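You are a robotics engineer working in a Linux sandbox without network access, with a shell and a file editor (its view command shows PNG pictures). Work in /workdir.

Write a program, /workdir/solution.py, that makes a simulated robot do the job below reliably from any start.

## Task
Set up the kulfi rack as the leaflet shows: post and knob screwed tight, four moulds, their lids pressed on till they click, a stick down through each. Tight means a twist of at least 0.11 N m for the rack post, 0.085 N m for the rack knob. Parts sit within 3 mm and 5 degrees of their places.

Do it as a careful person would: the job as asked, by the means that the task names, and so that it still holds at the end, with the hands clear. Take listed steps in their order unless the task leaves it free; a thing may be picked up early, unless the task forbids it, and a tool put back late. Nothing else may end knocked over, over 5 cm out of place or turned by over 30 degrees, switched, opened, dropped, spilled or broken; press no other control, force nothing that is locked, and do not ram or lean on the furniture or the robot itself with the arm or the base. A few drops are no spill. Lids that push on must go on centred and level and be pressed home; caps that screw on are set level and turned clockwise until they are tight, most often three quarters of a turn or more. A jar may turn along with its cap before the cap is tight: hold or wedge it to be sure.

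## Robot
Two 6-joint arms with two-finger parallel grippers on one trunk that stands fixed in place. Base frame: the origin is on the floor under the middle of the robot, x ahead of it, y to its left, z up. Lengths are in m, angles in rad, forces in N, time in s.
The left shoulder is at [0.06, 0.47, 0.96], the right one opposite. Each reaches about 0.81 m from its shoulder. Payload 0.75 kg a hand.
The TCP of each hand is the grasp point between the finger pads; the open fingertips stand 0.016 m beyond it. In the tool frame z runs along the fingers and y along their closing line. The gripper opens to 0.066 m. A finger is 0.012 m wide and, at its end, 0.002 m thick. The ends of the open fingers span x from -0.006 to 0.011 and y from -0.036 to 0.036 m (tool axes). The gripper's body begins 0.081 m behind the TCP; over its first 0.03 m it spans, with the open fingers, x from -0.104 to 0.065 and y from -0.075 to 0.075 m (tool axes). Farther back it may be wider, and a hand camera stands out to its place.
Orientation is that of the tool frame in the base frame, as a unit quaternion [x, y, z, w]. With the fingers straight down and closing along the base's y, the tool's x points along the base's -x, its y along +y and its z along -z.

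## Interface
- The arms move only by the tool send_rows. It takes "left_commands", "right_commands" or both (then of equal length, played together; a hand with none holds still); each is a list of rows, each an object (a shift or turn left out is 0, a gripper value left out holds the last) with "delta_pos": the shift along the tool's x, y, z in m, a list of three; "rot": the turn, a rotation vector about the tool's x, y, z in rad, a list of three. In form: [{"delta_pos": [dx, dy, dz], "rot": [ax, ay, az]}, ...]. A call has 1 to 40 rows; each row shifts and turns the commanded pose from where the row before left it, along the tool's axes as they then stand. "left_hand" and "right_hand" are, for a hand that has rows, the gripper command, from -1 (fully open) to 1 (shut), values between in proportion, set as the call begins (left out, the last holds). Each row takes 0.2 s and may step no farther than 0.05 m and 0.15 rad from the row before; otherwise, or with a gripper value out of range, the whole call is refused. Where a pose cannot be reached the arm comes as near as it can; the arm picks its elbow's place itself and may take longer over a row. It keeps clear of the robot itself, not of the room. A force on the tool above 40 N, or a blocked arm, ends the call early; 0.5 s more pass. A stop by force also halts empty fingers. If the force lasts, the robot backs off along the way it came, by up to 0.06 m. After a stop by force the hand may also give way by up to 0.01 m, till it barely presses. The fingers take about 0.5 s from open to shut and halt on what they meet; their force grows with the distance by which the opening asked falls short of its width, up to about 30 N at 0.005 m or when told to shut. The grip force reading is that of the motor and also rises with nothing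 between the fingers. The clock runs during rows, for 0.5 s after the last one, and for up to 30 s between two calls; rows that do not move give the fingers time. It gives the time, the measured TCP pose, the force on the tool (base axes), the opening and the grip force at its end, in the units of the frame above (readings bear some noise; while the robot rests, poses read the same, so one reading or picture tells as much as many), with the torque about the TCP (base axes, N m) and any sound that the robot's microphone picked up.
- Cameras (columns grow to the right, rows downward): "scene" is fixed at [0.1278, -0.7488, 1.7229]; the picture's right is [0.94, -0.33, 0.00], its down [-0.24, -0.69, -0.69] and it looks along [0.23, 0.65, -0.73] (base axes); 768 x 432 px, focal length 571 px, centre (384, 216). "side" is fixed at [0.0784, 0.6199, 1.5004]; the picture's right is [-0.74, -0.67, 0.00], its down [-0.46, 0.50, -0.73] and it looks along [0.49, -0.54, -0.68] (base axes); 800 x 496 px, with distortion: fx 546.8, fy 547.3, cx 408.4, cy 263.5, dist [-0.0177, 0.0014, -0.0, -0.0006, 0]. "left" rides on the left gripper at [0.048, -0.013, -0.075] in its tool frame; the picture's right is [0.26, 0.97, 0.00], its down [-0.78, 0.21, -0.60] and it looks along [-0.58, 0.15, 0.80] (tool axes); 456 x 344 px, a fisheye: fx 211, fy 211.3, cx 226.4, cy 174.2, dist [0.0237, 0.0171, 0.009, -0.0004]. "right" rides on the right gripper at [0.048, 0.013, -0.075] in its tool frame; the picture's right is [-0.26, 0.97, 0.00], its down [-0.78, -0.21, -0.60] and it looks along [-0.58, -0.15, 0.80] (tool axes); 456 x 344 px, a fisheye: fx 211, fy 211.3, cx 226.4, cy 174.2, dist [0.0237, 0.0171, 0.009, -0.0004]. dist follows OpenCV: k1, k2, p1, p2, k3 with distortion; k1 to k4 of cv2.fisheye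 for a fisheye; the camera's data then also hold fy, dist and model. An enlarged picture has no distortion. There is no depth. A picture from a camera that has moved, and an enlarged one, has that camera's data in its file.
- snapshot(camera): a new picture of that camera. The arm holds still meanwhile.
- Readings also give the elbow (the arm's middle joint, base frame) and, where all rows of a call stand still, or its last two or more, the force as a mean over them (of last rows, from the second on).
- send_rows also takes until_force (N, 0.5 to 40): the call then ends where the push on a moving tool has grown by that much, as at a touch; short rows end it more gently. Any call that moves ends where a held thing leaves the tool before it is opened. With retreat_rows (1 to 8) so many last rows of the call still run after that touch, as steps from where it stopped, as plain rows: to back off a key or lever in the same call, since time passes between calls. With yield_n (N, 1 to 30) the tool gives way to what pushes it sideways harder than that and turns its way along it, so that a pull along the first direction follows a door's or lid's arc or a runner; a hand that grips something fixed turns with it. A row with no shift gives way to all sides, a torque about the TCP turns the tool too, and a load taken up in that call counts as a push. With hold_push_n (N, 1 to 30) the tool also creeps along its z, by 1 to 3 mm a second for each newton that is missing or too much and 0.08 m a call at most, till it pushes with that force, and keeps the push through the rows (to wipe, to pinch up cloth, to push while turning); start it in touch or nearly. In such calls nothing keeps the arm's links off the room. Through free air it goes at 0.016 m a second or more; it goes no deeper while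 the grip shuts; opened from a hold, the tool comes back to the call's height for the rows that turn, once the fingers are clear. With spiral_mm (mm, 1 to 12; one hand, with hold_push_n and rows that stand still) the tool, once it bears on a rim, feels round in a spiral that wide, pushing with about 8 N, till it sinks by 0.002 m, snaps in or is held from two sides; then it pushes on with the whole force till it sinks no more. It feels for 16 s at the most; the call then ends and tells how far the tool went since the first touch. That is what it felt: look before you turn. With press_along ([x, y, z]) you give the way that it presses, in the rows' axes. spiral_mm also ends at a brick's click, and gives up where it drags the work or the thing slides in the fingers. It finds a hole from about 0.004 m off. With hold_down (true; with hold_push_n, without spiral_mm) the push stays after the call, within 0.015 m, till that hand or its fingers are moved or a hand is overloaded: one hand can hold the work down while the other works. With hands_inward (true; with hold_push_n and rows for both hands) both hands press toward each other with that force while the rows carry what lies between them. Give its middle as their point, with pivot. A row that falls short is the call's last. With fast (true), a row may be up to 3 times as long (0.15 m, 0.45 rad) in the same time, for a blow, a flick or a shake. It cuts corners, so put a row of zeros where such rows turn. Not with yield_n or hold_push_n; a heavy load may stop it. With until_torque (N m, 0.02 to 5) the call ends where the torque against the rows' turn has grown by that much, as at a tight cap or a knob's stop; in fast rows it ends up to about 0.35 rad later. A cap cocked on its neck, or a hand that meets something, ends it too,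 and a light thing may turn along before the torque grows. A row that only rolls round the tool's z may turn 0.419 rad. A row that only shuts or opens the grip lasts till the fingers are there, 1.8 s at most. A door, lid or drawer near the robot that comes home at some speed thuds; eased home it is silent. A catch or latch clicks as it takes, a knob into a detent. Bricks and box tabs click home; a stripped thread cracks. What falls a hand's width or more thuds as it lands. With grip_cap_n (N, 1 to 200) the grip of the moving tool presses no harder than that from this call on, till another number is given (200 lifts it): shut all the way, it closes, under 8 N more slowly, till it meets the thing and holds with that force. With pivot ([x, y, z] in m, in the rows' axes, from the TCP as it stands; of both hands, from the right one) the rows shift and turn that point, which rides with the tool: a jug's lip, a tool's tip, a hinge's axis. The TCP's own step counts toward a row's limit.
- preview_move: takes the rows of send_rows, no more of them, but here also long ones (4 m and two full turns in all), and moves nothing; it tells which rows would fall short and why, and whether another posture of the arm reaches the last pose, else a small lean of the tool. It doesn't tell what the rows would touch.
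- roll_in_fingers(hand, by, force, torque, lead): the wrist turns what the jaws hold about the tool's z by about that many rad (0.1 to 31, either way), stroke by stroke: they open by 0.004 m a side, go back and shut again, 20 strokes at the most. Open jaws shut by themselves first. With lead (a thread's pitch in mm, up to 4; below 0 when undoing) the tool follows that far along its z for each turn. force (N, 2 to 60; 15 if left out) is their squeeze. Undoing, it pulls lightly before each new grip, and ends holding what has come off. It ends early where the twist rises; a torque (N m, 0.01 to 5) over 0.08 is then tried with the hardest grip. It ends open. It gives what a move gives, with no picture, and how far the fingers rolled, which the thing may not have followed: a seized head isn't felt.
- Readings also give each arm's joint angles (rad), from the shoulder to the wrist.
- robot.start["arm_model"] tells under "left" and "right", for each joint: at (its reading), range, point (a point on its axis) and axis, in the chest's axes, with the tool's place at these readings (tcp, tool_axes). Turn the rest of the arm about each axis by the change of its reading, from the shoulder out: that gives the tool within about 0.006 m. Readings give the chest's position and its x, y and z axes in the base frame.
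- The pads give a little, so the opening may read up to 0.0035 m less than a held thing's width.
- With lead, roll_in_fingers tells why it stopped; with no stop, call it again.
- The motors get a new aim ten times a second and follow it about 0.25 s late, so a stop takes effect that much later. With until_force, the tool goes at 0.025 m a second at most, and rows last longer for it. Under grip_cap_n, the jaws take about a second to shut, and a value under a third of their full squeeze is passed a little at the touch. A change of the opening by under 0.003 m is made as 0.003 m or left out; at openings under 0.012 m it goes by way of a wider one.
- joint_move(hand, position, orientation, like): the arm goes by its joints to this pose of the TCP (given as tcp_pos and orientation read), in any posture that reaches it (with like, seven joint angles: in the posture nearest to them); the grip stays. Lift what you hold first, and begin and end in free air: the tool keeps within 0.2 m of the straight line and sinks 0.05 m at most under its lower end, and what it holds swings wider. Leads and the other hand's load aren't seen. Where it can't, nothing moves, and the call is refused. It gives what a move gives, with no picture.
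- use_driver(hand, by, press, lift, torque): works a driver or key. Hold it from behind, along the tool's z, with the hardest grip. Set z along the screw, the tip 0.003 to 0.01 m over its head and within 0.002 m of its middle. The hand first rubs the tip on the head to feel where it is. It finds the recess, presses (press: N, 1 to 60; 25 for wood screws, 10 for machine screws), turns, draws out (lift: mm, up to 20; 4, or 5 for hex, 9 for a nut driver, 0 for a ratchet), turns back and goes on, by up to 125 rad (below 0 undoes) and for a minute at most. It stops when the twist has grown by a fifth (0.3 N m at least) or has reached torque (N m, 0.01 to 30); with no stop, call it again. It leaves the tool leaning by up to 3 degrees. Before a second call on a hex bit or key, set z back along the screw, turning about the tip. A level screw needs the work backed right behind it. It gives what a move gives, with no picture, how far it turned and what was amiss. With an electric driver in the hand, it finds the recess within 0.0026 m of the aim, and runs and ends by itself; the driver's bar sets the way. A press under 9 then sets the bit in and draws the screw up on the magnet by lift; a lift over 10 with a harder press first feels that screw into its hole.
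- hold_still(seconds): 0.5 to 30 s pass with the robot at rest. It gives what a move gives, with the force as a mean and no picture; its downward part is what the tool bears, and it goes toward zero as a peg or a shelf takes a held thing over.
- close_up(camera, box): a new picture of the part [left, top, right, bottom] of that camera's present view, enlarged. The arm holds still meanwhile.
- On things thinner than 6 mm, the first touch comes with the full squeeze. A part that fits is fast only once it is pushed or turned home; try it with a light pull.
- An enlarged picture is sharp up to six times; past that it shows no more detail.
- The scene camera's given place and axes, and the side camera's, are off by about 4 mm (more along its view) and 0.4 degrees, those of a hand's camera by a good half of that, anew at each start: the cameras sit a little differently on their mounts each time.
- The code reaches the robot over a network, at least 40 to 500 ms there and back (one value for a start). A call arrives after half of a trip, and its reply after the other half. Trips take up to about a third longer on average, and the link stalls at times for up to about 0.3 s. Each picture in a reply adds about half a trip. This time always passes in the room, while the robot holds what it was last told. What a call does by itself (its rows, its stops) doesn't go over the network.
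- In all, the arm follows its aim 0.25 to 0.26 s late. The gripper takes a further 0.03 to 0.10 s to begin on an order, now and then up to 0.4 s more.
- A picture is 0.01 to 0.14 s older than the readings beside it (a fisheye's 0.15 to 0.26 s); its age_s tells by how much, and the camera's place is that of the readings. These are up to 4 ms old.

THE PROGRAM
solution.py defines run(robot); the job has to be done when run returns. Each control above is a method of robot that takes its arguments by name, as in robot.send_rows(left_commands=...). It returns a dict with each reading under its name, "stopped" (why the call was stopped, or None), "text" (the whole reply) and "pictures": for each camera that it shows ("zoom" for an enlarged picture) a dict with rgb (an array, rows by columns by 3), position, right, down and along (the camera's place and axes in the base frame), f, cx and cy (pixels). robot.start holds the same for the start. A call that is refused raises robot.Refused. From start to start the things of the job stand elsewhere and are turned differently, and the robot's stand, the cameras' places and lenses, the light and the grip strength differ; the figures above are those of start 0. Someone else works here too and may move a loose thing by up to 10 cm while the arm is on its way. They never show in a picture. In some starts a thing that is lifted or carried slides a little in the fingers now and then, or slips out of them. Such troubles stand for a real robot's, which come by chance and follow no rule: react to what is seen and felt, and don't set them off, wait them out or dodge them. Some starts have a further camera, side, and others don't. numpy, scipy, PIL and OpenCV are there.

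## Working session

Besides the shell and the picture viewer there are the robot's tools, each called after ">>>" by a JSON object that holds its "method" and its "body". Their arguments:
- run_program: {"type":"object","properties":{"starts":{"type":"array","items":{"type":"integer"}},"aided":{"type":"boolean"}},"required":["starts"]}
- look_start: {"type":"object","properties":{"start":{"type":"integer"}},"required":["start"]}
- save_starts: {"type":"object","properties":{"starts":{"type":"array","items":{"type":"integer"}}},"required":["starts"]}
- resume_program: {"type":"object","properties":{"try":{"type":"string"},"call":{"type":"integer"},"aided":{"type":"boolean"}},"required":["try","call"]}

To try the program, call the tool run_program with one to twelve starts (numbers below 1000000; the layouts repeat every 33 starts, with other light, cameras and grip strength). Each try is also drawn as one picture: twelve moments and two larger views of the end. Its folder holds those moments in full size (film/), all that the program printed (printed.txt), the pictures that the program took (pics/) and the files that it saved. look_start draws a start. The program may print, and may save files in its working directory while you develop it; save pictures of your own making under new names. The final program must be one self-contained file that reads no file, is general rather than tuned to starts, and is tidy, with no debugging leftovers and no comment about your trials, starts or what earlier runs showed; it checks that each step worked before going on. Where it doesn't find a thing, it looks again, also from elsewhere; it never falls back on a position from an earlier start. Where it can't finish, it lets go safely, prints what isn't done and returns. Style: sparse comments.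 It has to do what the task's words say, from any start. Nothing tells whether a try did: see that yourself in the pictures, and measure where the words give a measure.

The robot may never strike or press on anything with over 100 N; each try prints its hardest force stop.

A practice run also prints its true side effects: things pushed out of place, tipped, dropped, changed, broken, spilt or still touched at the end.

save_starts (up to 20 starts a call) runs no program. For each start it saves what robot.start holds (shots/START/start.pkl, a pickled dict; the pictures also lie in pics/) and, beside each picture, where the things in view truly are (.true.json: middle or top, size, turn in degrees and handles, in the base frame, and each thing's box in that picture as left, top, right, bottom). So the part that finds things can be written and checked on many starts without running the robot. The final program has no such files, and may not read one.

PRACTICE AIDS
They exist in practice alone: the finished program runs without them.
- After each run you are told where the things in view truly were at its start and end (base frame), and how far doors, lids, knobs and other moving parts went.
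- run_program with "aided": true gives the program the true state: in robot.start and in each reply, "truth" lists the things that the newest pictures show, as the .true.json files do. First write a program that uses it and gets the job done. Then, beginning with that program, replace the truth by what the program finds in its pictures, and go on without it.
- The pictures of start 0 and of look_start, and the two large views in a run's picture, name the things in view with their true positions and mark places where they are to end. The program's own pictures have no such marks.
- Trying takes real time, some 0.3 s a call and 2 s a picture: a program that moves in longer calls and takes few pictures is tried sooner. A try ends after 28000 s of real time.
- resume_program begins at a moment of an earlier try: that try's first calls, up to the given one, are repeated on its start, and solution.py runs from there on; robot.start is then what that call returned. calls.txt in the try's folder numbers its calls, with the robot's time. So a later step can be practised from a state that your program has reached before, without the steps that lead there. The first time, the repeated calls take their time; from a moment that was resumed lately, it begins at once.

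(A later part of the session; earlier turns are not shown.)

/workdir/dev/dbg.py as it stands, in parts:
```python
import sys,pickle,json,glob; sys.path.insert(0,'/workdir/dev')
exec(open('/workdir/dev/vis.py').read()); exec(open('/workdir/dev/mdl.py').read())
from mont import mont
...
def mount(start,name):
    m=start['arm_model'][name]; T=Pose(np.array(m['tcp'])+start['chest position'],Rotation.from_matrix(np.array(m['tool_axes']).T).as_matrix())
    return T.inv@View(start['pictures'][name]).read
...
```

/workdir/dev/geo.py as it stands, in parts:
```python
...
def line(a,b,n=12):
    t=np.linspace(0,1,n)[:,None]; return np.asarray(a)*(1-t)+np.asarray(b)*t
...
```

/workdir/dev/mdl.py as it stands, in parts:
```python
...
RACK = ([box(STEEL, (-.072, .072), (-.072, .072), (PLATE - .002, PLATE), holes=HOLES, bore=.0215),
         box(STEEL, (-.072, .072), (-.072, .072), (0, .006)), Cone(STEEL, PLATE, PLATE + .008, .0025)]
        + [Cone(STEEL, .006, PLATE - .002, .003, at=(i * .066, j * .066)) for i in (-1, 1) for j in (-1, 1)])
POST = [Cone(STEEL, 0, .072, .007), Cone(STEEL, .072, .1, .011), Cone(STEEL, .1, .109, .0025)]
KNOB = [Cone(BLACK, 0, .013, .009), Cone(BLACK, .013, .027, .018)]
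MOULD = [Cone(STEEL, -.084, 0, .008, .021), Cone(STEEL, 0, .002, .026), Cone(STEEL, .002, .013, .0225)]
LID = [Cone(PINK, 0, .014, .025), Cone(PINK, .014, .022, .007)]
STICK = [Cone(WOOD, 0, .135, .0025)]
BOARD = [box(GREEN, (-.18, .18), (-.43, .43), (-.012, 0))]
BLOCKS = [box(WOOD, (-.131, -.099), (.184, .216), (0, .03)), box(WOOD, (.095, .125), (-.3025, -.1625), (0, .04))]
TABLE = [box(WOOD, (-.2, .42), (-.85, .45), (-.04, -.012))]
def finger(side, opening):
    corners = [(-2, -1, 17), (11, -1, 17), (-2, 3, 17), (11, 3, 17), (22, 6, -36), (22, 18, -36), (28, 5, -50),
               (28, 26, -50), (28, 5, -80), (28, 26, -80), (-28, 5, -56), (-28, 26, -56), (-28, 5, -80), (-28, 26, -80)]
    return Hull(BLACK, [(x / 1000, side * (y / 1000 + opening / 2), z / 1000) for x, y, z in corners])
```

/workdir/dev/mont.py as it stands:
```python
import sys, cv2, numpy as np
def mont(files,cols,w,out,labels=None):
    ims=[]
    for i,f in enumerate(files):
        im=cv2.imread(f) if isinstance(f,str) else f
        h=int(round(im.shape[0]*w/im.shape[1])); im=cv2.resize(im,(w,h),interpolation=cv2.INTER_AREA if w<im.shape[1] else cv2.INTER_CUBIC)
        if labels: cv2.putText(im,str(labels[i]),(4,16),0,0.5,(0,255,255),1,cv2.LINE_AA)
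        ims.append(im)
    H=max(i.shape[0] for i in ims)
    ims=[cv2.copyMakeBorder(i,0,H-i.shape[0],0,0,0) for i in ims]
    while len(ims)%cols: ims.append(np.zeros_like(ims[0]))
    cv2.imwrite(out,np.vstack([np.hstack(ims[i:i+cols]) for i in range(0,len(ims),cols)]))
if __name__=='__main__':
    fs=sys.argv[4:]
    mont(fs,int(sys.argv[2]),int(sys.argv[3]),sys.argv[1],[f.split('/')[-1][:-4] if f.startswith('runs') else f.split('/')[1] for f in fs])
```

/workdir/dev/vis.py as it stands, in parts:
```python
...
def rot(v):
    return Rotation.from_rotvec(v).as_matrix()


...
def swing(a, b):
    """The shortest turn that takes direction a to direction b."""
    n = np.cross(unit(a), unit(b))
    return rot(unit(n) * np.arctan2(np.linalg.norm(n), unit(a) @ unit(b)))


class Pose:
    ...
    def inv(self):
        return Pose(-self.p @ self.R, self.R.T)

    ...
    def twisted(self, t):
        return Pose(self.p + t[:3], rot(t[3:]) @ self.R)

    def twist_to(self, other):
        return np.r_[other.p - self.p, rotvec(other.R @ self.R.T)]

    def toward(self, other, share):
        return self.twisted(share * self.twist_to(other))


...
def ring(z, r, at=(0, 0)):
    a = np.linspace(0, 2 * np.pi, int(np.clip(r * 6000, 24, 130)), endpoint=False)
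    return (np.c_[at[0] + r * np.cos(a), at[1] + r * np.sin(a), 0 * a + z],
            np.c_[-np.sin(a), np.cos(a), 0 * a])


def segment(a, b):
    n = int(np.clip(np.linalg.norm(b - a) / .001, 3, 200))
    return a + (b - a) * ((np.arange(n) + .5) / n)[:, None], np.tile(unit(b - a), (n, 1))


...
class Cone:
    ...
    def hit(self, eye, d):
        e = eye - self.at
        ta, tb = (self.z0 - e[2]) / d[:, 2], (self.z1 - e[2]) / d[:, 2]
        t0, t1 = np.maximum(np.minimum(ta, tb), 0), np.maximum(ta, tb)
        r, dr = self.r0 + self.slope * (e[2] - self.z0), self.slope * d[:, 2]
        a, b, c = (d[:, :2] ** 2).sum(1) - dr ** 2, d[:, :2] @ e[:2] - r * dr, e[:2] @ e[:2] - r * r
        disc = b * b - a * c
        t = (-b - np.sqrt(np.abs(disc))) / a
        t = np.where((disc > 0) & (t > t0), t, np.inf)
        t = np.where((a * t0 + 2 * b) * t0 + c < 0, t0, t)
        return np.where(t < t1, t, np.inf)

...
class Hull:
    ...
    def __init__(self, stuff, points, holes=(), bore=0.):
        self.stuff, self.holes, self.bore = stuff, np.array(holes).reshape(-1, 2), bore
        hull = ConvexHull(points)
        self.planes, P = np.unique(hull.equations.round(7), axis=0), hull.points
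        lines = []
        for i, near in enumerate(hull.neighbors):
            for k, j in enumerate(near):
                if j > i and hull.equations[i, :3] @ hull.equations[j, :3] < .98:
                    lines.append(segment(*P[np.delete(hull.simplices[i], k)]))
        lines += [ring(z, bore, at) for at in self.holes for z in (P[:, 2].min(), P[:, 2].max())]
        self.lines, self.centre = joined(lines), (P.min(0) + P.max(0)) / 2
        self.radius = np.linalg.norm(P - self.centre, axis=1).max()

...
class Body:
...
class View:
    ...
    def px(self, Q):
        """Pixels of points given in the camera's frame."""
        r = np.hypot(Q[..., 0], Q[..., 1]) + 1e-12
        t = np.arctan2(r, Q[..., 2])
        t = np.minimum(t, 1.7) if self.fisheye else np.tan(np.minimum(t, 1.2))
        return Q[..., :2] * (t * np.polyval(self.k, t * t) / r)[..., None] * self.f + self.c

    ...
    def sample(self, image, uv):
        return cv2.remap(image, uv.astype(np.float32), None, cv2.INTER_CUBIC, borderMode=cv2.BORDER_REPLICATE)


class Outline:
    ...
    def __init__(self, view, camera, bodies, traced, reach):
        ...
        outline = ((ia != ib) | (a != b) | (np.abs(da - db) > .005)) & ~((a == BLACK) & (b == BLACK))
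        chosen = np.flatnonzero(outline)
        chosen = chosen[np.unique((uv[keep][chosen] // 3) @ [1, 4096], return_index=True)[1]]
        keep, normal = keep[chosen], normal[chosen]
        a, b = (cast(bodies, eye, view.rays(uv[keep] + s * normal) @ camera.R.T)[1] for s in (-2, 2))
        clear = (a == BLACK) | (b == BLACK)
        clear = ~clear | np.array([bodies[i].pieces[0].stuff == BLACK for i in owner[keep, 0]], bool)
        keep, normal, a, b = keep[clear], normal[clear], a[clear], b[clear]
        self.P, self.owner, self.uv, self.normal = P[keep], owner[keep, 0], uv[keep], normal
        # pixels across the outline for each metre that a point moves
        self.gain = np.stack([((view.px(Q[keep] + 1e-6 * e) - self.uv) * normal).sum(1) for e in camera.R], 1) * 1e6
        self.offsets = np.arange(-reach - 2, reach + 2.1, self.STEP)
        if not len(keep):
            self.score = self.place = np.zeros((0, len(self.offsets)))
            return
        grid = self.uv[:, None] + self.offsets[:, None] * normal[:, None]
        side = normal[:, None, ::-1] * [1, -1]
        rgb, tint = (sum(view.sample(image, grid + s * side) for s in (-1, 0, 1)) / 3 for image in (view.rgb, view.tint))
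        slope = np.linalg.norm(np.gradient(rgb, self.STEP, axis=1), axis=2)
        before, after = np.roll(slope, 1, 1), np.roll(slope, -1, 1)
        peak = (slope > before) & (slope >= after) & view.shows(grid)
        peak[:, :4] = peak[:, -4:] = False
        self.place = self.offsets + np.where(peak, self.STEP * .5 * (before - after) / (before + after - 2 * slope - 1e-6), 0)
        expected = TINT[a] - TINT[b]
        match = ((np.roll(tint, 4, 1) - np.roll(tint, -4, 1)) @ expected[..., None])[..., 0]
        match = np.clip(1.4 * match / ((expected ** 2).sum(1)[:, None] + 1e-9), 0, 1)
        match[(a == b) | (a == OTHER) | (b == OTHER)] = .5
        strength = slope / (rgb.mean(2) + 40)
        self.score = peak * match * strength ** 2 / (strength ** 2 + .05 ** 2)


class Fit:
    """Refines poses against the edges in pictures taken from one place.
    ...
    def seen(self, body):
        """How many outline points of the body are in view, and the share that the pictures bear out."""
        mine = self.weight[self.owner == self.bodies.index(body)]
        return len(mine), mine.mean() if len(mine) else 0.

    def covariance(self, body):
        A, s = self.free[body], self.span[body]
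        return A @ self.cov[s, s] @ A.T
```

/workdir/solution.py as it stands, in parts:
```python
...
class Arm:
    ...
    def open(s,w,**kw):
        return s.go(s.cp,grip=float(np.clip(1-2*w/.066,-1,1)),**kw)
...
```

```bash
cd /workdir
python3 - <<'E'
s=open('dev/vis.py').read()
s=s.replace("int(np.clip(r * 6000, 24, 130))","int(np.clip(r * 6000 + .4, 24, 130))").replace("np.linalg.norm(b - a) / .001, 3, 200)","np.linalg.norm(b - a) / .001 + .4, 3, 200)")
s=s.replace("""        lines = []
        for i, near in enumerate(hull.neighbors):
            for k, j in enumerate(near):
                if j > i and hull.equations[i, :3] @ hull.equations[j, :3] < .98:
                    lines.append(segment(*P[np.delete(hull.simplices[i], k)]))
""","""        creases = {tuple(sorted(np.delete(hull.simplices[i], k))) for i, near in enumerate(hull.neighbors)
                   for k, j in enumerate(near) if hull.equations[i, :3] @ hull.equations[j, :3] < .95}
        lines = [segment(P[i], P[j]) for i, j in sorted(creases)]
""")
s=s.replace("self.P, self.owner, self.uv, self.normal = P[keep], owner[keep, 0], uv[keep], normal","self.P, self.owner, self.uv, self.normal, self.keep = P[keep], owner[keep, 0], uv[keep], normal, keep")
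s=s.replace("t = (-b - np.sqrt(np.abs(disc))) / a","t = (-b - np.sqrt(np.abs(disc))) / (a + 1e-15)")
s=s.replace("np.where(peak, self.STEP * .5 * (before - after) / (before + after - 2 * slope - 1e-6), 0)","self.STEP * .5 * peak * (after - before) / (np.abs(before + after - 2 * slope) + 1e-6)")
open('dev/vis.py','w').write(s)
E
cat > dev/arm.py <<'E'
# ---------------------------------------------------------------- arms

UPPER_ARM, FOREARM, HAND = .3059, .3, .1997
WRIST_TO_TOOL = np.array([[0., 0, 1], [0, 1, 0], [-1, 0, 0]])
WIDEST = .066


def pointing(heading, tilt, roll=0.):
    """Tool axes: fingers down, tipped forward toward the heading, rolled about themselves (degrees)."""
    heading, tilt, roll = np.radians([heading, tilt, roll])
    return rot(Z * heading) @ rot(-Y * tilt) @ np.diag([-1., 1, -1]) @ rot(Z * roll)


def turn_about(axis, a):
    c, s = np.cos(a), np.sin(a)
    return np.array([[1, 0, 0], [0, c, -s], [0, s, c]] if axis == 0 else
                    [[c, 0, s], [0, 1, 0], [-s, 0, c]] if axis == 1 else [[c, -s, 0], [s, c, 0], [0, 0, 1]])


class Arm:
    """One arm with its camera. Poses are true ones; the readings are corrected by a Kalman filter."""

    # joint offsets, sag of four joints, camera mount (shift, turn), and what is left over near the present pose
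    SPREAD = np.r_[.02, .02, .02, .05, .04, .05, .002, .003, .01, .01, [.003] * 3, [.004] * 3, [.0008] * 3, [.002] * 3]

    def __init__(self, robot, name):
        self.robot, self.name = robot, name
        model, chest = robot.start['arm_model'][name], np.array(robot.start['chest position'])
        self.shoulder = chest + model['point'][1]
        tool = Pose(chest + model['tcp'], Rotation.from_matrix(np.array(model['tool_axes']).T).as_matrix())
        self.mount = tool.inv @ View(robot.start['pictures'][name]).read
        self.state, self.cov = np.zeros(len(self.SPREAD)), np.diag(self.SPREAD ** 2)
        self.read = self.aim = self.sighted = tool
        self.opening, self.reply = robot.start[name + '_opening'], robot.start

    def joints(self, pose):
        """Joint angles for a pose (the arm taken as straight where it is out of reach), and the wrist's distance."""
        d = pose.p - HAND * pose.z - self.shoulder
        far, heading = np.linalg.norm(d), np.arctan2(d[1], d[0])
        bend = np.arccos(np.clip((far ** 2 - UPPER_ARM ** 2 - FOREARM ** 2) / (2 * UPPER_ARM * FOREARM), -1, 1))
        lean = np.arctan2(np.hypot(d[0], d[1]), d[2]) - np.arctan2(FOREARM * np.sin(bend), UPPER_ARM + FOREARM * np.cos(bend))
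        M = (turn_about(2, heading) @ turn_about(1, lean + bend - np.pi / 2)).T @ pose.R @ WRIST_TO_TOOL.T
        return np.array([heading, lean, bend, np.arctan2(M[1, 0], -M[2, 0]), np.arccos(np.clip(M[0, 0], -1, 1)),
                         np.arctan2(M[0, 1], M[0, 2])]), far

    def chain(self, q):
        """The tool's pose, and a point on and the direction of each joint's axis."""
        R, p, points, axes = np.eye(3), self.shoulder, [], []
        for a, axis, length in zip(q - [0, np.pi / 2, 0, 0, 0, 0], (2, 1, 1, 0, 1, 0), (0, UPPER_ARM, 0, FOREARM, 0, HAND)):
            points.append(p)
            axes.append(R[:, axis])
            R = R @ turn_about(axis, a)
            p = p + length * R[:, 0]
        return Pose(p, R @ WRIST_TO_TOOL), np.array(points), np.array(axes)

    def corrected(self, read, state):
        q = self.joints(read)[0]
        tool, points, axes = self.chain(q)
        weights = [(.8, (points[1] + points[2]) / 2), (.7, (points[2] + 2 * points[4]) / 3), (.75, tool @ [-.02, 0, -.1])]
        load = [sum(np.cross(c - points[j], -9.81 * m * Z) @ axes[j] for m, c in weights[min(j - 1, 2):]) for j in range(1, 5)]
        true = self.chain(q + state[:6] + np.r_[0, state[6:10] * load, 0])[0]
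        return (true @ (tool.inv @ read)).twisted(state[16:])

    def eye(self, state):
        return Pose(state[10:13], rot(state[13:16])) @ self.mount

    @property
    def pose(self):
        return self.corrected(self.read, self.state)

    def as_read(self, pose):
        read = pose
        for _ in range(4):
            read = read.twisted(self.corrected(read, self.state).twist_to(pose))
        return read

    def camera(self):
        """The camera's pose, and how it hangs on the filter's state."""
        at = [self.corrected(self.read, s) @ self.eye(s) for s in self.state + np.eye(len(self.state) + 1, len(self.state), -1) * 1e-5]
        return at[0], np.array([at[0].twist_to(other) for other in at[1:]]).T / 1e-5

    def learn(self, H, change, cov):
        """Takes over a picture's estimate: H @ state has changed by so much and now has this covariance."""
        before = H @ self.cov @ H.T
        gain = self.cov @ H.T @ np.linalg.inv(before)
        self.state = self.state + gain @ change
        self.cov = self.cov - gain @ (before - cov) @ gain.T

    def take(self, read):
        moved = self.read.twist_to(read)
        kept = np.r_[np.ones(16), np.full(6, np.exp(-np.linalg.norm(moved[:3]) / .15 - np.linalg.norm(moved[3:]) / .8))]
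        self.state, self.read = self.state * kept, read
        self.cov = self.cov * np.outer(kept, kept) + np.diag((1 - kept ** 2) * self.SPREAD ** 2)

    def note(self, reply):
        self.reply, n = reply, self.name
        self.take(Pose(reply[n + '_tcp_pos'], Rotation.from_quat(reply[n + '_orientation']).as_matrix()))
        self.opening, self.squeeze, self.force = reply[n + '_opening'], reply[n + '_grasp_force'], np.array(reply[n + '_force'])
        return reply

    def send(self, aims, step=.03, turn=.12, still=0, opening=None, **options):
        """Takes the commanded pose through the given ones."""
        rows, at = [], self.aim
        for aim in aims:
            t = at.twist_to(aim)
            n = int(max(np.linalg.norm(t[:3]) / step, np.linalg.norm(t[3:]) / turn)) + 1
            rows += [{'delta_pos': (t[:3] / n @ at.toward(aim, i / n).R).tolist(), 'rot': (t[3:] / n @ at.R).tolist()}
                     for i in range(n)]
            at = aim
        rows += [{}] * still
        if opening is not None:
            options[self.name + '_hand'] = float(np.clip(1 - 2 * opening / WIDEST, -1, 1))
        for i in range(0, len(rows), 40):
            reply = self.note(self.robot.send_rows(**{self.name + '_commands': rows[i:i + 40]}, **options))
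            if reply['stopped']:
                break
        self.aim = at
        trace(self, 'send', len(rows), options)
        if reply['stopped'] or np.linalg.norm(at.p - self.read.p) > .04:
            self.aim = self.read
        return reply

    def move(self, *poses, **options):
        return self.send([self.as_read(pose) for pose in poses], **options)

    def settle(self, pose, within=.0005, angle=.006, tries=8):
        goal = self.as_read(pose)
        for _ in range(tries):
            miss = self.read.twist_to(goal)
            if np.linalg.norm(miss[:3]) < within and np.linalg.norm(miss[3:]) < angle:
                return True
            self.send([self.aim.twisted(miss)], still=1)
        return False

    def grip(self, opening, **options):
        return self.send([], still=4, opening=opening, **options)

    def picture(self, box=None):
        reply = self.robot.close_up(camera=self.name, box=box) if box else self.robot.snapshot(camera=self.name)
        pic = reply['pictures']['zoom' if box else self.name]
        view = View(pic)
        self.take(view.read @ self.mount.inv)
        record(self, pic, box, reply)
        return view
E
cat > dev/devlog.py <<'E'
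import pickle
LOG=open('log.txt','w'); REC=[]
def fmt(x):
    if isinstance(x,Pose): return f'<{np.round(x.p,4).tolist()} z{np.round(x.z,3).tolist()}>'
    if isinstance(x,np.ndarray): return str(np.round(x,4).tolist())
    if isinstance(x,float): return f'{x:.4f}'
    return str(x)
def log(*a): print(*[fmt(x) for x in a],file=LOG,flush=True)
def trace(A,what,*a):
    r=A.reply; e=A.aim.twist_to(A.read)
    extra=[l for l in r['text'].split('\n') if not l.startswith(('left_','right_','chest','time_s','left joints','right joints'))]
    log(r['time_s'],A.name[0],what,*a,A.pose.p,'lag',(e[:3]*1000).round(1),np.degrees(e[3:]).round(1),'F',A.force,'T',r[A.name+'_wrist_torque'],'op',A.opening,round(A.squeeze),extra or '')
def record(A,pic,box,reply,cam=None):
    REC.append(dict(pic=pic,cam=cam or A.name,zoom=box,arm=A.name,op=A.opening,hand=(A.pose.p,A.pose.R),eye=(A.camera()[0].p,A.camera()[0].R),truth=reply.get('truth')))
    log('pic',len(REC)-1,cam or A.name,box)
def watch(A,cam,P,size):
    c=A.robot.start['pictures'][cam]; d=np.asarray(P)-c['position']; z=d@c['along']
    u=c['cx']+c['f']*(d@c['right'])/z; v=c['cy']+c['f']*(d@c['down'])/z; h=c['f']*size/z; H,W=c['rgb'].shape[:2]
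    box=[int(max(0,u-h)),int(max(0,v-h)),int(min(W,u+h)),int(min(H,v+h))]
    r=A.robot.close_up(camera=cam,box=box); record(A,r['pictures']['zoom'],box,r,cam)
def run(robot):
    try: main(robot,Arm(robot,'left'),Arm(robot,'right'))
    finally: pickle.dump(dict(rec=REC,start=robot.start),open('rec.pkl','wb'))
def trueworld(T):
    B=[t for t in T if t['name']=='green parts board'][0]['centre']; B=Pose([B[0],B[1],.742])
    W=[Body('board',BOARD,B),Body('table',TABLE,B,False),Body('blocks',BLOCKS,B)]
    for t in T:
        c=np.array(t['centre']); n=t['name']
        if n=='kulfi rack': W.append(Body('rack',RACK,Pose([c[0],c[1],.742],rot(Z*np.radians(t['yaw']+90)))))
        if n=='rack post': W.append(Body('post',POST,Pose(c-.0545*Z)))
        if n=='rack knob': W.append(Body('knob',KNOB,Pose(c-.015*Z)))
        if n=='bamboo stick': W.append(Body('stick',STICK,Pose(c-.0675*Z)))
        if n=='kulfi mould': W.append(Body('mould',MOULD,Pose(c+[.0355,0,0],swing(Z,X)) if t['tilt']>45 else Pose(c+.0355*Z)))
        if n=='mould lid':
            R=rot(Y*np.radians(t['tilt'])); W.append(Body('lid',LID,Pose(c-.011*R[:,2],R)))
    return W
def named(W,n): return [b for b in W if b.name==n]
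def sight(A,W,free={},riders=(),views=None):
    views=views or [A.picture()]; pose,H=A.camera(); cam=Body('cam',[],pose)
    hand=Body('hand',[finger(-1,A.opening),finger(1,A.opening)],A.pose)
    f=Fit(views,cam,W+[hand],{cam:np.linalg.cholesky(H@A.cov@H.T),**free},[b for b in W if b.traced and b not in riders],[hand,*riders])
    t=pose.twist_to(cam.pose); A.learn(H,t,f.covariance(cam)); REC[-1]['eye']=(cam.pose.p,cam.pose.R)
    log('sight',(t[:3]*1000).round(1),np.degrees(t[3:]).round(2),len(f.weight),f.weight.mean(),*[(b.name,fmt(b.pose),f.seen(b)[0],round(f.seen(b)[1],2)) for b in free])
    return f
def zoom(A,P,size):
    v=View(A.robot.start['pictures'][A.name]); Q=A.camera()[0].inv@P; u=v.px(Q); h=v.f[0]*size/np.linalg.norm(Q)
    return A.picture([int(max(0,u[0]-h)),int(max(0,u[1]-h)),int(min(456,u[0]+h)),int(min(344,u[1]+h))])
E
cat > dev/e2.py <<'E'
def main(robot,L,R):
    W=trueworld(robot.start['truth']); B=W[0].pose
    def view(A,P,head,tilt,back,up,sizes):
        h=np.radians(head); p=np.asarray(P)-back*np.array([np.cos(h),np.sin(h),0])+up*Z
        T=Pose(p,pointing(head,tilt)); log('q',*A.joints(T))
        A.move(Pose([*A.pose.p[:2],max(A.pose.p[2],.95)],A.pose.R),Pose([*p[:2],max(p[2],.95)],T.R),T,still=2); sight(A,W)
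        for Q,s in sizes: zoom(A,np.asarray(Q),s)
    post=named(W,'post')[0].pose; knob=named(W,'knob')[0].pose; M=named(W,'mould'); rack=named(W,'rack')[0].pose; lids=named(W,'lid')
    R.move(Pose([.3,-.4,1.0],pointing(0,0)),still=2); sight(R,W); R.picture([120,60,350,220])
    L.move(Pose([.33,.2,1.0],pointing(0,0)),still=2); sight(L,W); L.picture([120,60,350,220])
    view(L,post.p,-90,20,.14,.09,[(post@[0,0,.085],.03),(post@[0,0,.05],.07)])
    view(L,knob.p,-60,25,.13,.035,[(knob@[0,0,.015],.03)])
    view(L,M[3].pose@[0,0,-.035],-90,20,.1,.07,[(M[3].pose@[0,0,-.035],.06),(M[3].pose.p,.035)])
    view(L,M[2].pose@[0,0,-.035],0,0,.0,.09,[(M[2].pose@[0,0,-.035],.06),(M[2].pose.p,.035)])
    view(L,rack.p,-70,25,.15,.13,[(rack@[0,0,.06],.11),(rack@[0,0,.1],.025)])
    L.move(Pose([.3,.25,1.0],pointing(-60,20)))
    view(R,rack.p,70,20,.16,.12,[(rack@[0,0,.06],.11),(rack@[0,0,.1],.025)])
    view(R,lids[0].pose.p,60,25,.13,.035,[(lids[0].pose@[0,0,.01],.035)])
    view(R,lids[0].pose.p,60,0,.04,.07,[(lids[0].pose@[0,0,.01],.035)])
    view(R,B@[.11,-.2325,0],0,15,.1,.12,[(B@[.11,-.2325,.07],.09),(B@[.11,-.215,.04],.03)])
    R.move(Pose([.35,-.17,1.02],pointing(90,25))); L.move(Pose([.35,.1,1.0],pointing(-90,0)),still=2); sight(L,W); sight(R,W); zoom(R,L.pose@[0,0,-.07],.15)
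    L.move(Pose([.35,.1,1.0],pointing(0,0)),still=2); sight(L,W); zoom(R,L.pose@[0,0,-.07],.15); L.grip(.005); zoom(R,L.pose@[0,0,-.07],.15); zoom(R,L.pose.p,.04)
    L.move(Pose([.35,.1,1.0],pointing(-90,0)),still=2); sight(L,W); zoom(R,L.pose@[0,0,-.07],.15); zoom(R,L.pose.p,.04)
E
cat > dev/mk.sh <<'E'
cd /workdir; cat dev/vis.py dev/mdl.py dev/arm.py dev/devlog.py dev/$1.py > solution.py
E
sh dev/mk.sh e2; python3 - <<'E'
exec(open('/workdir/dev/dbg.py').read()); exec(open('/workdir/dev/arm.py').read())
class Rb: start=pickle.load(open('shots/0/start.pkl','rb'))
for n in('left','right'):
    A=Arm(Rb,n); q,far=A.joints(A.read); print(q,far,A.read.twist_to(A.chain(q)[0]).round(5),A.mount.p); print(A.camera()[1].round(2)[:,:10])
E
```

```text
[-1.04716016  0.41658489  1.06058356  0.00087032  1.67640191 -1.04517331] 0.5226939278647024 [ 0.  0.  0. -0. -0. -0.] [ 0.04746666 -0.01208689 -0.07428616]
[[ 0.38  0.09 -0.05  0.11 -0.06 -0.01  0.54 -0.18 -0.01 -0.  ]
 [ 0.16 -0.16  0.08  0.06  0.11  0.05 -0.93  0.31 -0.01  0.01]
 [ 0.   -0.41 -0.28 -0.05  0.01  0.   -2.4  -1.03  0.01  0.  ]
 [-0.    0.87  0.87  0.5   0.87 -0.01  5.09  3.14 -0.06  0.06]
 [-0.    0.5   0.5  -0.86  0.5   0.01  2.94  1.82  0.11  0.03]
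 [ 1.    0.    0.    0.09  0.   -1.   -0.    0.   -0.01  0.  ]]
[-0.69841533  0.23580538  1.41527913 -0.00016903  1.52601974 -0.69840476] 0.46043839848184226 [ 0.  0. -0.  0.  0.  0.] [ 0.04827587  0.0131261  -0.07523155]
[[ 0.22  0.12 -0.11  0.08 -0.09  0.01  0.57 -0.41 -0.01 -0.01]
 [ 0.23 -0.1   0.09  0.1   0.08  0.05 -0.48  0.35 -0.01  0.01]
 [ 0.   -0.32 -0.25 -0.02  0.05  0.   -1.59 -0.91  0.    0.  ]
 [ 0.    0.64  0.64  0.76  0.64 -0.03  3.18  2.35 -0.07  0.06]
 [-0.    0.77  0.77 -0.64  0.77  0.02  3.79  2.8   0.06  0.07]
 [ 1.    0.   -0.   -0.08 -0.   -1.    0.    0.    0.01 -0.  ]]
```

>>> {"method": "run_program", "body": {"starts": [25], "aided": true}}

```text
start 25: the program ran to its end; ended at 86 s after 55 calls; force stops 0; side effects: none; picture: runs/007_start25/film.png
truly, at the start (base frame, m): kulfi mould middle [0.486, 0.13, 0.775], turned -90.0 degrees; bamboo stick middle [0.579, -0.2, 0.809], turned -90.0 degrees; kulfi mould middle [0.486, 0.205, 0.775], turned -90.0 degrees; bamboo stick middle [0.579, -0.235, 0.809], turned -90.0 degrees; kulfi mould middle [0.486, 0.28, 0.775], turned -90.0 degrees; bamboo stick middle [0.579, -0.27, 0.809], turned -90.0 degrees; kulfi mould middle [0.486, 0.355, 0.775], turned -90.0 degrees; bamboo stick middle [0.579, -0.305, 0.809], turned -90.0 degrees; rack post middle [0.354, 0.18, 0.796], turned -90.0 degrees; rack knob middle [0.396, 0.034, 0.757], turned -6.0 degrees; mould lid middle [0.329, -0.021, 0.753], turned 175.0 degrees; mould lid middle [0.418, -0.174, 0.753], turned 8.0 degrees; mould lid middle [0.372, -0.387, 0.753], turned -114.0 degrees; mould lid middle [0.318, -0.236, 0.753], turned 0.0 degrees; kulfi rack middle [0.519, -0.02, 0.794], turned -90.0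 degrees; green parts board middle [0.469, -0.02, 0.756], turned -90.0 degrees
truly, at the end (base frame, m): kulfi mould middle [0.484, 0.129, 0.775], turned -90.0 degrees; bamboo stick middle [0.578, -0.2, 0.809], turned -90.0 degrees; kulfi mould middle [0.484, 0.204, 0.775], turned -90.0 degrees; bamboo stick middle [0.578, -0.235, 0.809], turned -90.0 degrees; kulfi mould middle [0.483, 0.279, 0.775], turned -90.0 degrees; bamboo stick middle [0.578, -0.27, 0.809], turned -90.0 degrees; kulfi mould middle [0.483, 0.354, 0.775], turned -90.0 degrees; bamboo stick middle [0.579, -0.305, 0.809], turned -90.0 degrees; rack post middle [0.352, 0.179, 0.796], turned -103.0 degrees; rack knob middle [0.394, 0.033, 0.757], turned -6.0 degrees; mould lid middle [0.327, -0.022, 0.753], turned 175.0 degrees; mould lid middle [0.417, -0.175, 0.753], turned 9.0 degrees; mould lid middle [0.372, -0.388, 0.753], turned -113.0 degrees; mould lid middle [0.317, -0.237, 0.753], turned 1.0 degrees; kulfi rack middle [0.517, -0.02, 0.794], turned -90.0 degrees; green parts board middle [0.467, -0.021, 0.756], turned -90.0 degrees
```

```bash
cd /workdir; grep -v '^pic' runs/007_start25/log.txt | cut -c1-175 | head -36; python3 - <<'E'
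exec(open('/workdir/dev/dbg.py').read())
for s in range(6):
    st=pickle.load(open(f'shots/{s}/start.pkl','rb')); print(mount(st,'left').p.round(4),mount(st,'right').p.round(4))
D=pickle.load(open('runs/007_start25/rec.pkl','rb'))
Zs=[(i,r) for i,r in enumerate(D['rec']) if r['zoom']]
mont([r['pic']['rgb'][...,::-1] for i,r in Zs],6,320,'out/m1.png',[i for i,r in Zs])
E
```

```text
3.5000 r send 14 {} [0.3009, -0.3999, 1.0018] lag [0.9, 0.1, 1.8] [-0.6, -0.6, -0.1] F [1.2, -0.9, 4.9] T [0.0, 0.25, 0.02] op 0.0660 0 
sight [0.4, 4.4, 4.4] [-3.44, 1.14, 0.2] 355 0.7094
6.3000 l send 5 {} [0.3314, 0.1976, 0.9937] lag [1.4, -2.4, -6.3] [0.7, 0.8, -0.1] F [8.8, -10.6, 2.4] T [0.13, 0.18, -0.01] op 0.0660 0 
sight [-0.7, -0.1, 1.1] [3.75, -3.07, -3.79] 611 0.6961
q [-0.2714, 0.3635, 2.0643, -0.543, 0.6915, 1.7181] 0.3108
12.1000 l send 20 {} [0.3569, 0.3166, 0.8376] lag [3.2, -3.4, 6.4] [-1.1, -0.9, -0.3] F [1.5, 0.0, 4.8] T [-0.05, 0.22, -0.15] op 0.0660 0 
sight [0.7, 1.9, 1.7] [0.46, 0.03, 0.55] 771 0.6119
q [-0.8305, 0.6145, 1.9533, -0.5588, 0.1723, 0.749] 0.3392
18.4000 l send 19 {} [0.3386, 0.1427, 0.7879] lag [7.8, -3.5, 11.3] [-1.2, -1.2, 0.1] F [5.9, -1.0, 5.5] T [0.1, 0.19, -0.28] op 0.0660 0 
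sight [2.6, 1.6, -0.3] [0.1, -0.07, 0.21] 710 0.6093
q [0.1241, 0.6449, 1.5357, -0.4037, 1.0432, 1.9146] 0.4359
25.1000 l send 24 {} [0.4872, 0.451, 0.8479] lag [2.1, -3.3, 3.1] [-1.1, -0.3, -0.3] F [2.6, 0.2, 4.6] T [-0.05, 0.21, -0.11] op 0.0660 0 
sight [1.6, 7.9, 2.7] [-0.07, -0.37, -0.14] 707 0.5625
q [-0.4193, 0.6974, 1.3207, 0.0, 1.1235, -0.4193] 0.4785
31.9000 l send 23 {} [0.4864, 0.2763, 0.8723] lag [1.3, -1.1, 8.5] [-0.8, -0.3, 0.1] F [2.7, -0.3, 4.6] T [-0.01, 0.22, -0.01] op 0.0660 0 
sight [1.4, -1.9, -1.7] [0.22, -0.22, -0.21] 534 0.5233
q [-0.6189, 0.7096, 1.3433, -0.3574, 0.7545, 0.8234] 0.4743
38.0000 l send 19 {} [0.4689, 0.1178, 0.8807] lag [2.2, -3.9, 7.9] [-0.6, -0.6, -0.0] F [2.7, -0.1, 4.5] T [0.17, 0.21, -0.13] op 0.0660 0 
sight [1.7, -1.1, -0.7] [0.21, 0.41, -0.17] 910 0.6654
42.1000 l send 9 {} [0.3019, 0.25, 0.9988] lag [3.2, -0.8, -1.4] [-0.1, 0.1, -0.0] F [7.9, -5.3, 1.5] T [-0.16, -0.13, 0.04] op 0.0660 0 
q [0.5535, 0.6645, 1.4344, 0.3036, 0.7879, -0.8557] 0.4567
46.4000 r send 17 {} [0.4664, -0.1723, 0.862] lag [1.9, -1.6, 0.0] [-1.0, -0.6, 0.4] F [2.6, 1.6, 4.5] T [-0.05, 0.26, 0.04] op 0.0660 0 
sight [8.1, -8.1, -1.2] [0.5, -0.82, -0.64] 836 0.5681
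q [1.0196, 0.558, 2.0715, 0.1523, 0.0768, -0.1768] 0.3090
52.6000 r send 19 {} [0.27, -0.1361, 0.7763] lag [4.1, -1.1, -0.7] [-0.8, -0.7, -0.0] F [-0.5, 3.0, 5.2] T [-0.26, 0.12, 0.02] op 0.0660 0 
sight [1.4, -2.0, 1.2] [0.17, 0.32, 0.28] 640 0.4646
q [1.0296, 0.8317, 1.2795, 0.0, 1.0304, -0.0176] 0.4861
58.0000 r send 17 {} [0.3124, -0.058, 0.8087] lag [4.0, -2.5, -3.3] [-1.0, -0.6, 0.3] F [1.1, 2.1, 3.6] T [-0.27, 0.12, 0.0] op 0.0660 0 
sight [2.3, 0.4, 1.4] [-0.28, 0.08, -0.29] 740 0.4936
q [0.5344, 0.5967, 1.5293, -0.1853, 0.7976, 0.6495] 0.4372
63.8000 r send 20 {} [0.48, -0.2557, 0.8636] lag [2.5, -3.2, 2.2] [-1.1, -0.4, 0.4] F [1.2, 2.3, 5.0] T [-0.07, 0.27, -0.06] op 0.0660 0 
sight [-0.6, 3.4, -2.4] [-0.64, -0.22, 0.0] 507 0.5723
68.8000 r send 14 {} [0.3514, -0.1735, 1.0006] lag [1.3, -2.0, -20.9] [-2.7, 1.2, -0.5] F [-0.2, 0.3, -7.3] T [0.03, -0.23, -0.07] op 0.0660 0 
71.2000 l send 8 {} [0.349, 0.1027, 1.0026] lag [-0.9, 2.6, 2.6] [-0.3, -0.2, 0.5] F [-8.6, 12.7, -5.0] T [-0.16, -0.16, 0.02] op 0.0660 0 
sight [0.8, -0.1, -2.1] [0.19, 0.25, -0.25] 913 0.6617
sight [-0.0, 0.6, -1.4] [-0.18, -0.01, -0.12] 842 0.5781
[ 0.0475 -0.0121 -0.0743] [ 0.0483  0.0131 -0.0752]
[ 0.0482 -0.0131 -0.0742] [ 0.0476  0.012  -0.0756]
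[ 0.0484 -0.0132 -0.0744] [ 0.0477  0.0117 -0.0754]
[ 0.0473 -0.012  -0.0743] [ 0.0477  0.0135 -0.0757]
[ 0.0475 -0.0139 -0.0742] [ 0.0471  0.0118 -0.0755]
[ 0.0486 -0.0125 -0.0741] [ 0.0482  0.012  -0.0751]
```

View /workdir/out/m1.png

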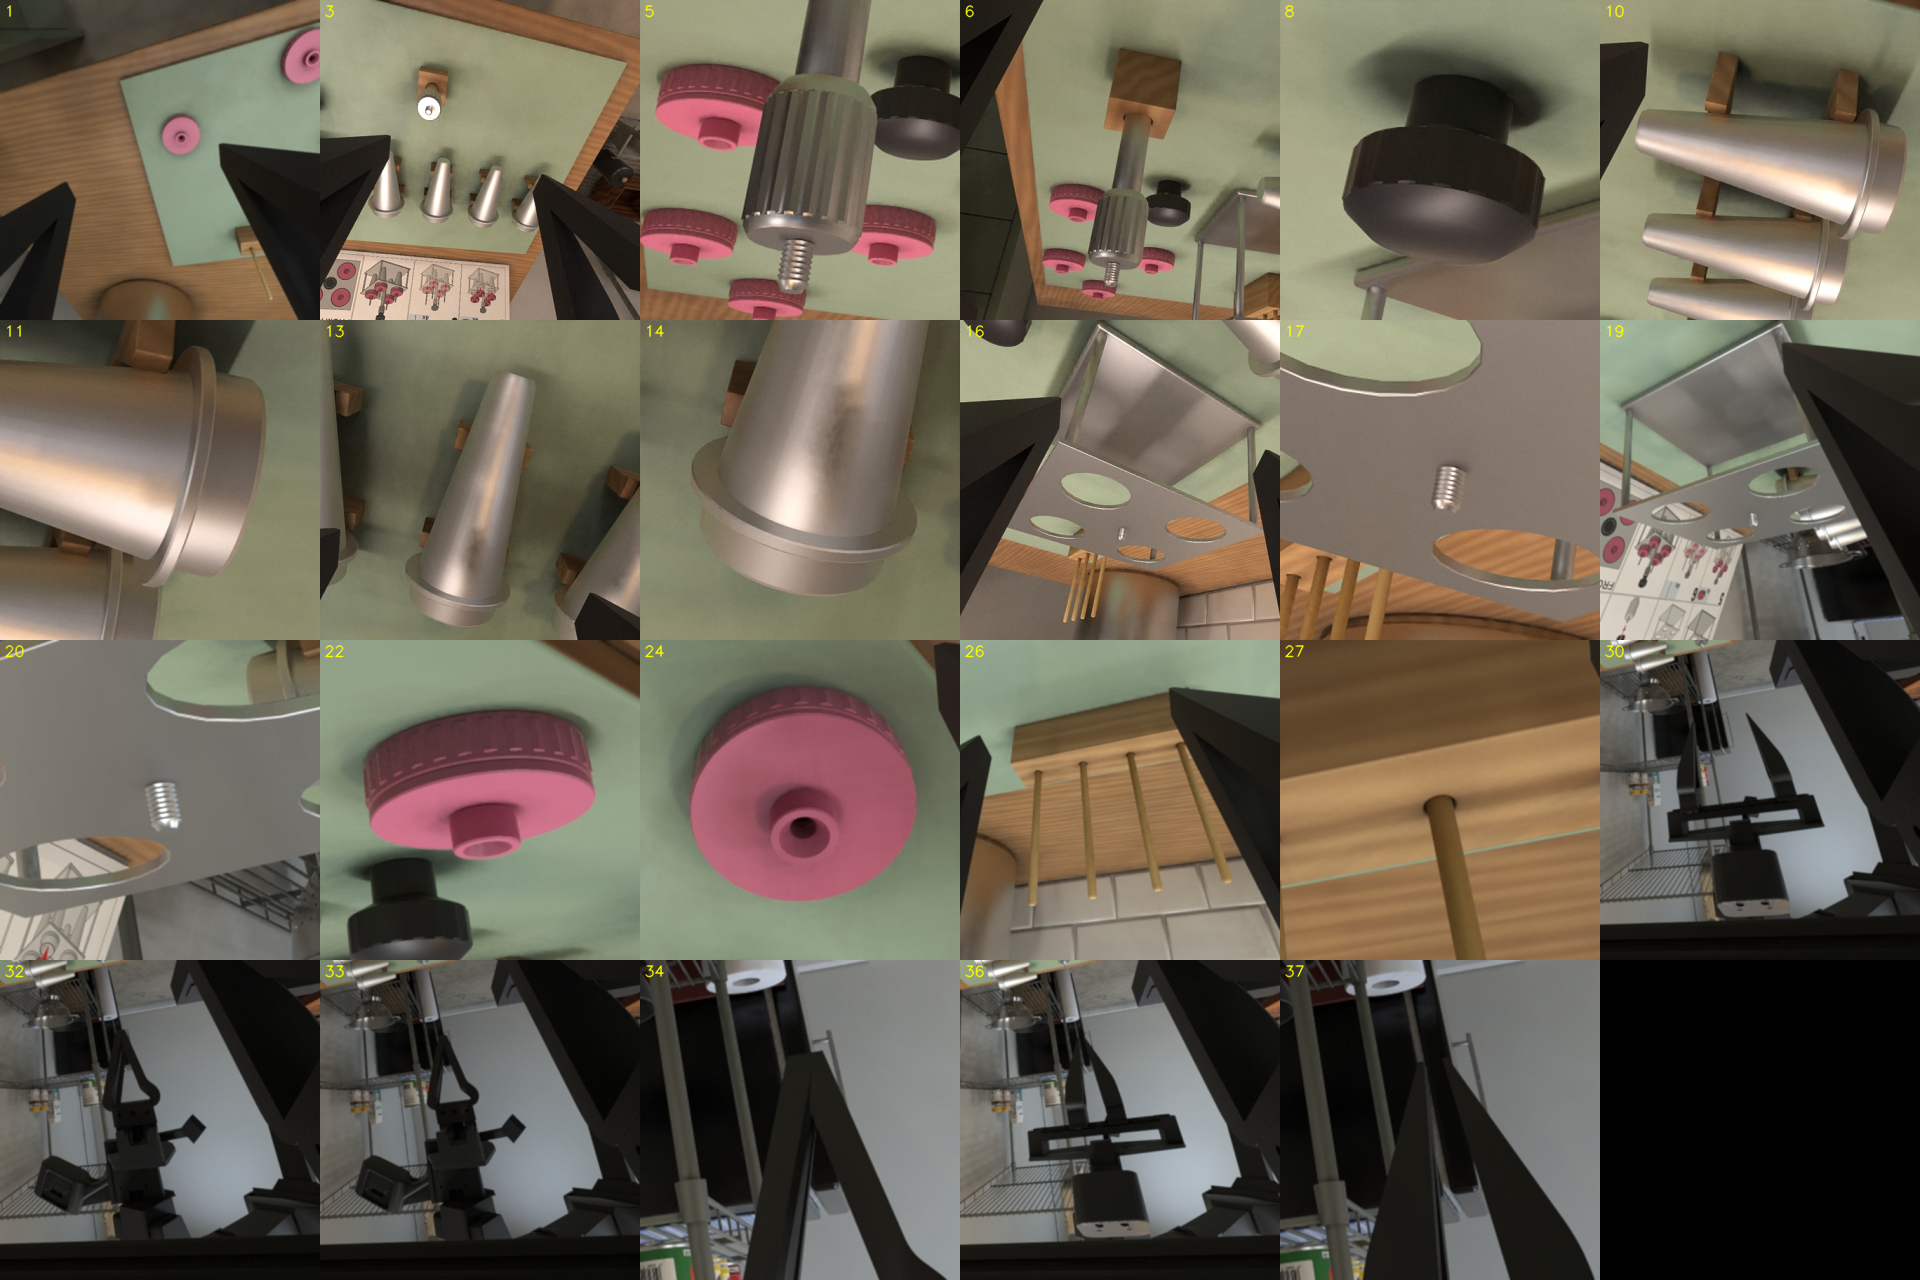

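```bash
cd /workdir
cat > dev/t8.py <<'E'
exec(open('/workdir/dev/dbg.py').read())
D=pickle.load(open('runs/007_start25/rec.pkl','rb'))['rec']
ims=[]
for i,j,ax in((32,31,0),(30,28,1)):
    v=View(D[i]['pic']); cam=Pose(*D[i]['eye']); H=Pose(*D[j]['hand'])
    a,z=np.meshgrid(np.arange(-.14,.1,.0004),np.arange(-.2,.03,.0004))
    P=np.zeros(a.shape+(3,)); P[...,ax]=a; P[...,2]=z
    im=v.sample(v.rgb,v.px(cam.inv@(H@P))); im=(255*(np.clip(im,0,255)/255)**.45).astype(np.uint8)[...,::-1].copy()
    im=cv2.resize(im,None,fx=1.5,fy=1.5)
    k=1.5/.0004
    for x in np.arange(-.14,.1,.02): cv2.line(im,(int((x+.14)*k),0),(int((x+.14)*k),999),(0,255,255),1); cv2.putText(im,'%d'%round(x*1000),(int((x+.14)*k)+2,12),0,.45,(0,0,255))
    for x in np.arange(-.2,.03,.02): cv2.line(im,(0,int((x+.2)*k)),(999,int((x+.2)*k)),(0,255,255),1); cv2.putText(im,'%d'%round(x*1000),(2,int((x+.2)*k)-2),0,.45,(0,0,255))
    ims.append(im); print(H.inv@cam.p)
cv2.imwrite('out/m1.png',np.hstack(ims))
E
python3 dev/t8.py
```

```text
[ 0.01461149 -0.35032998 -0.04849061]
[-0.35078858 -0.01552764 -0.04885116]
```

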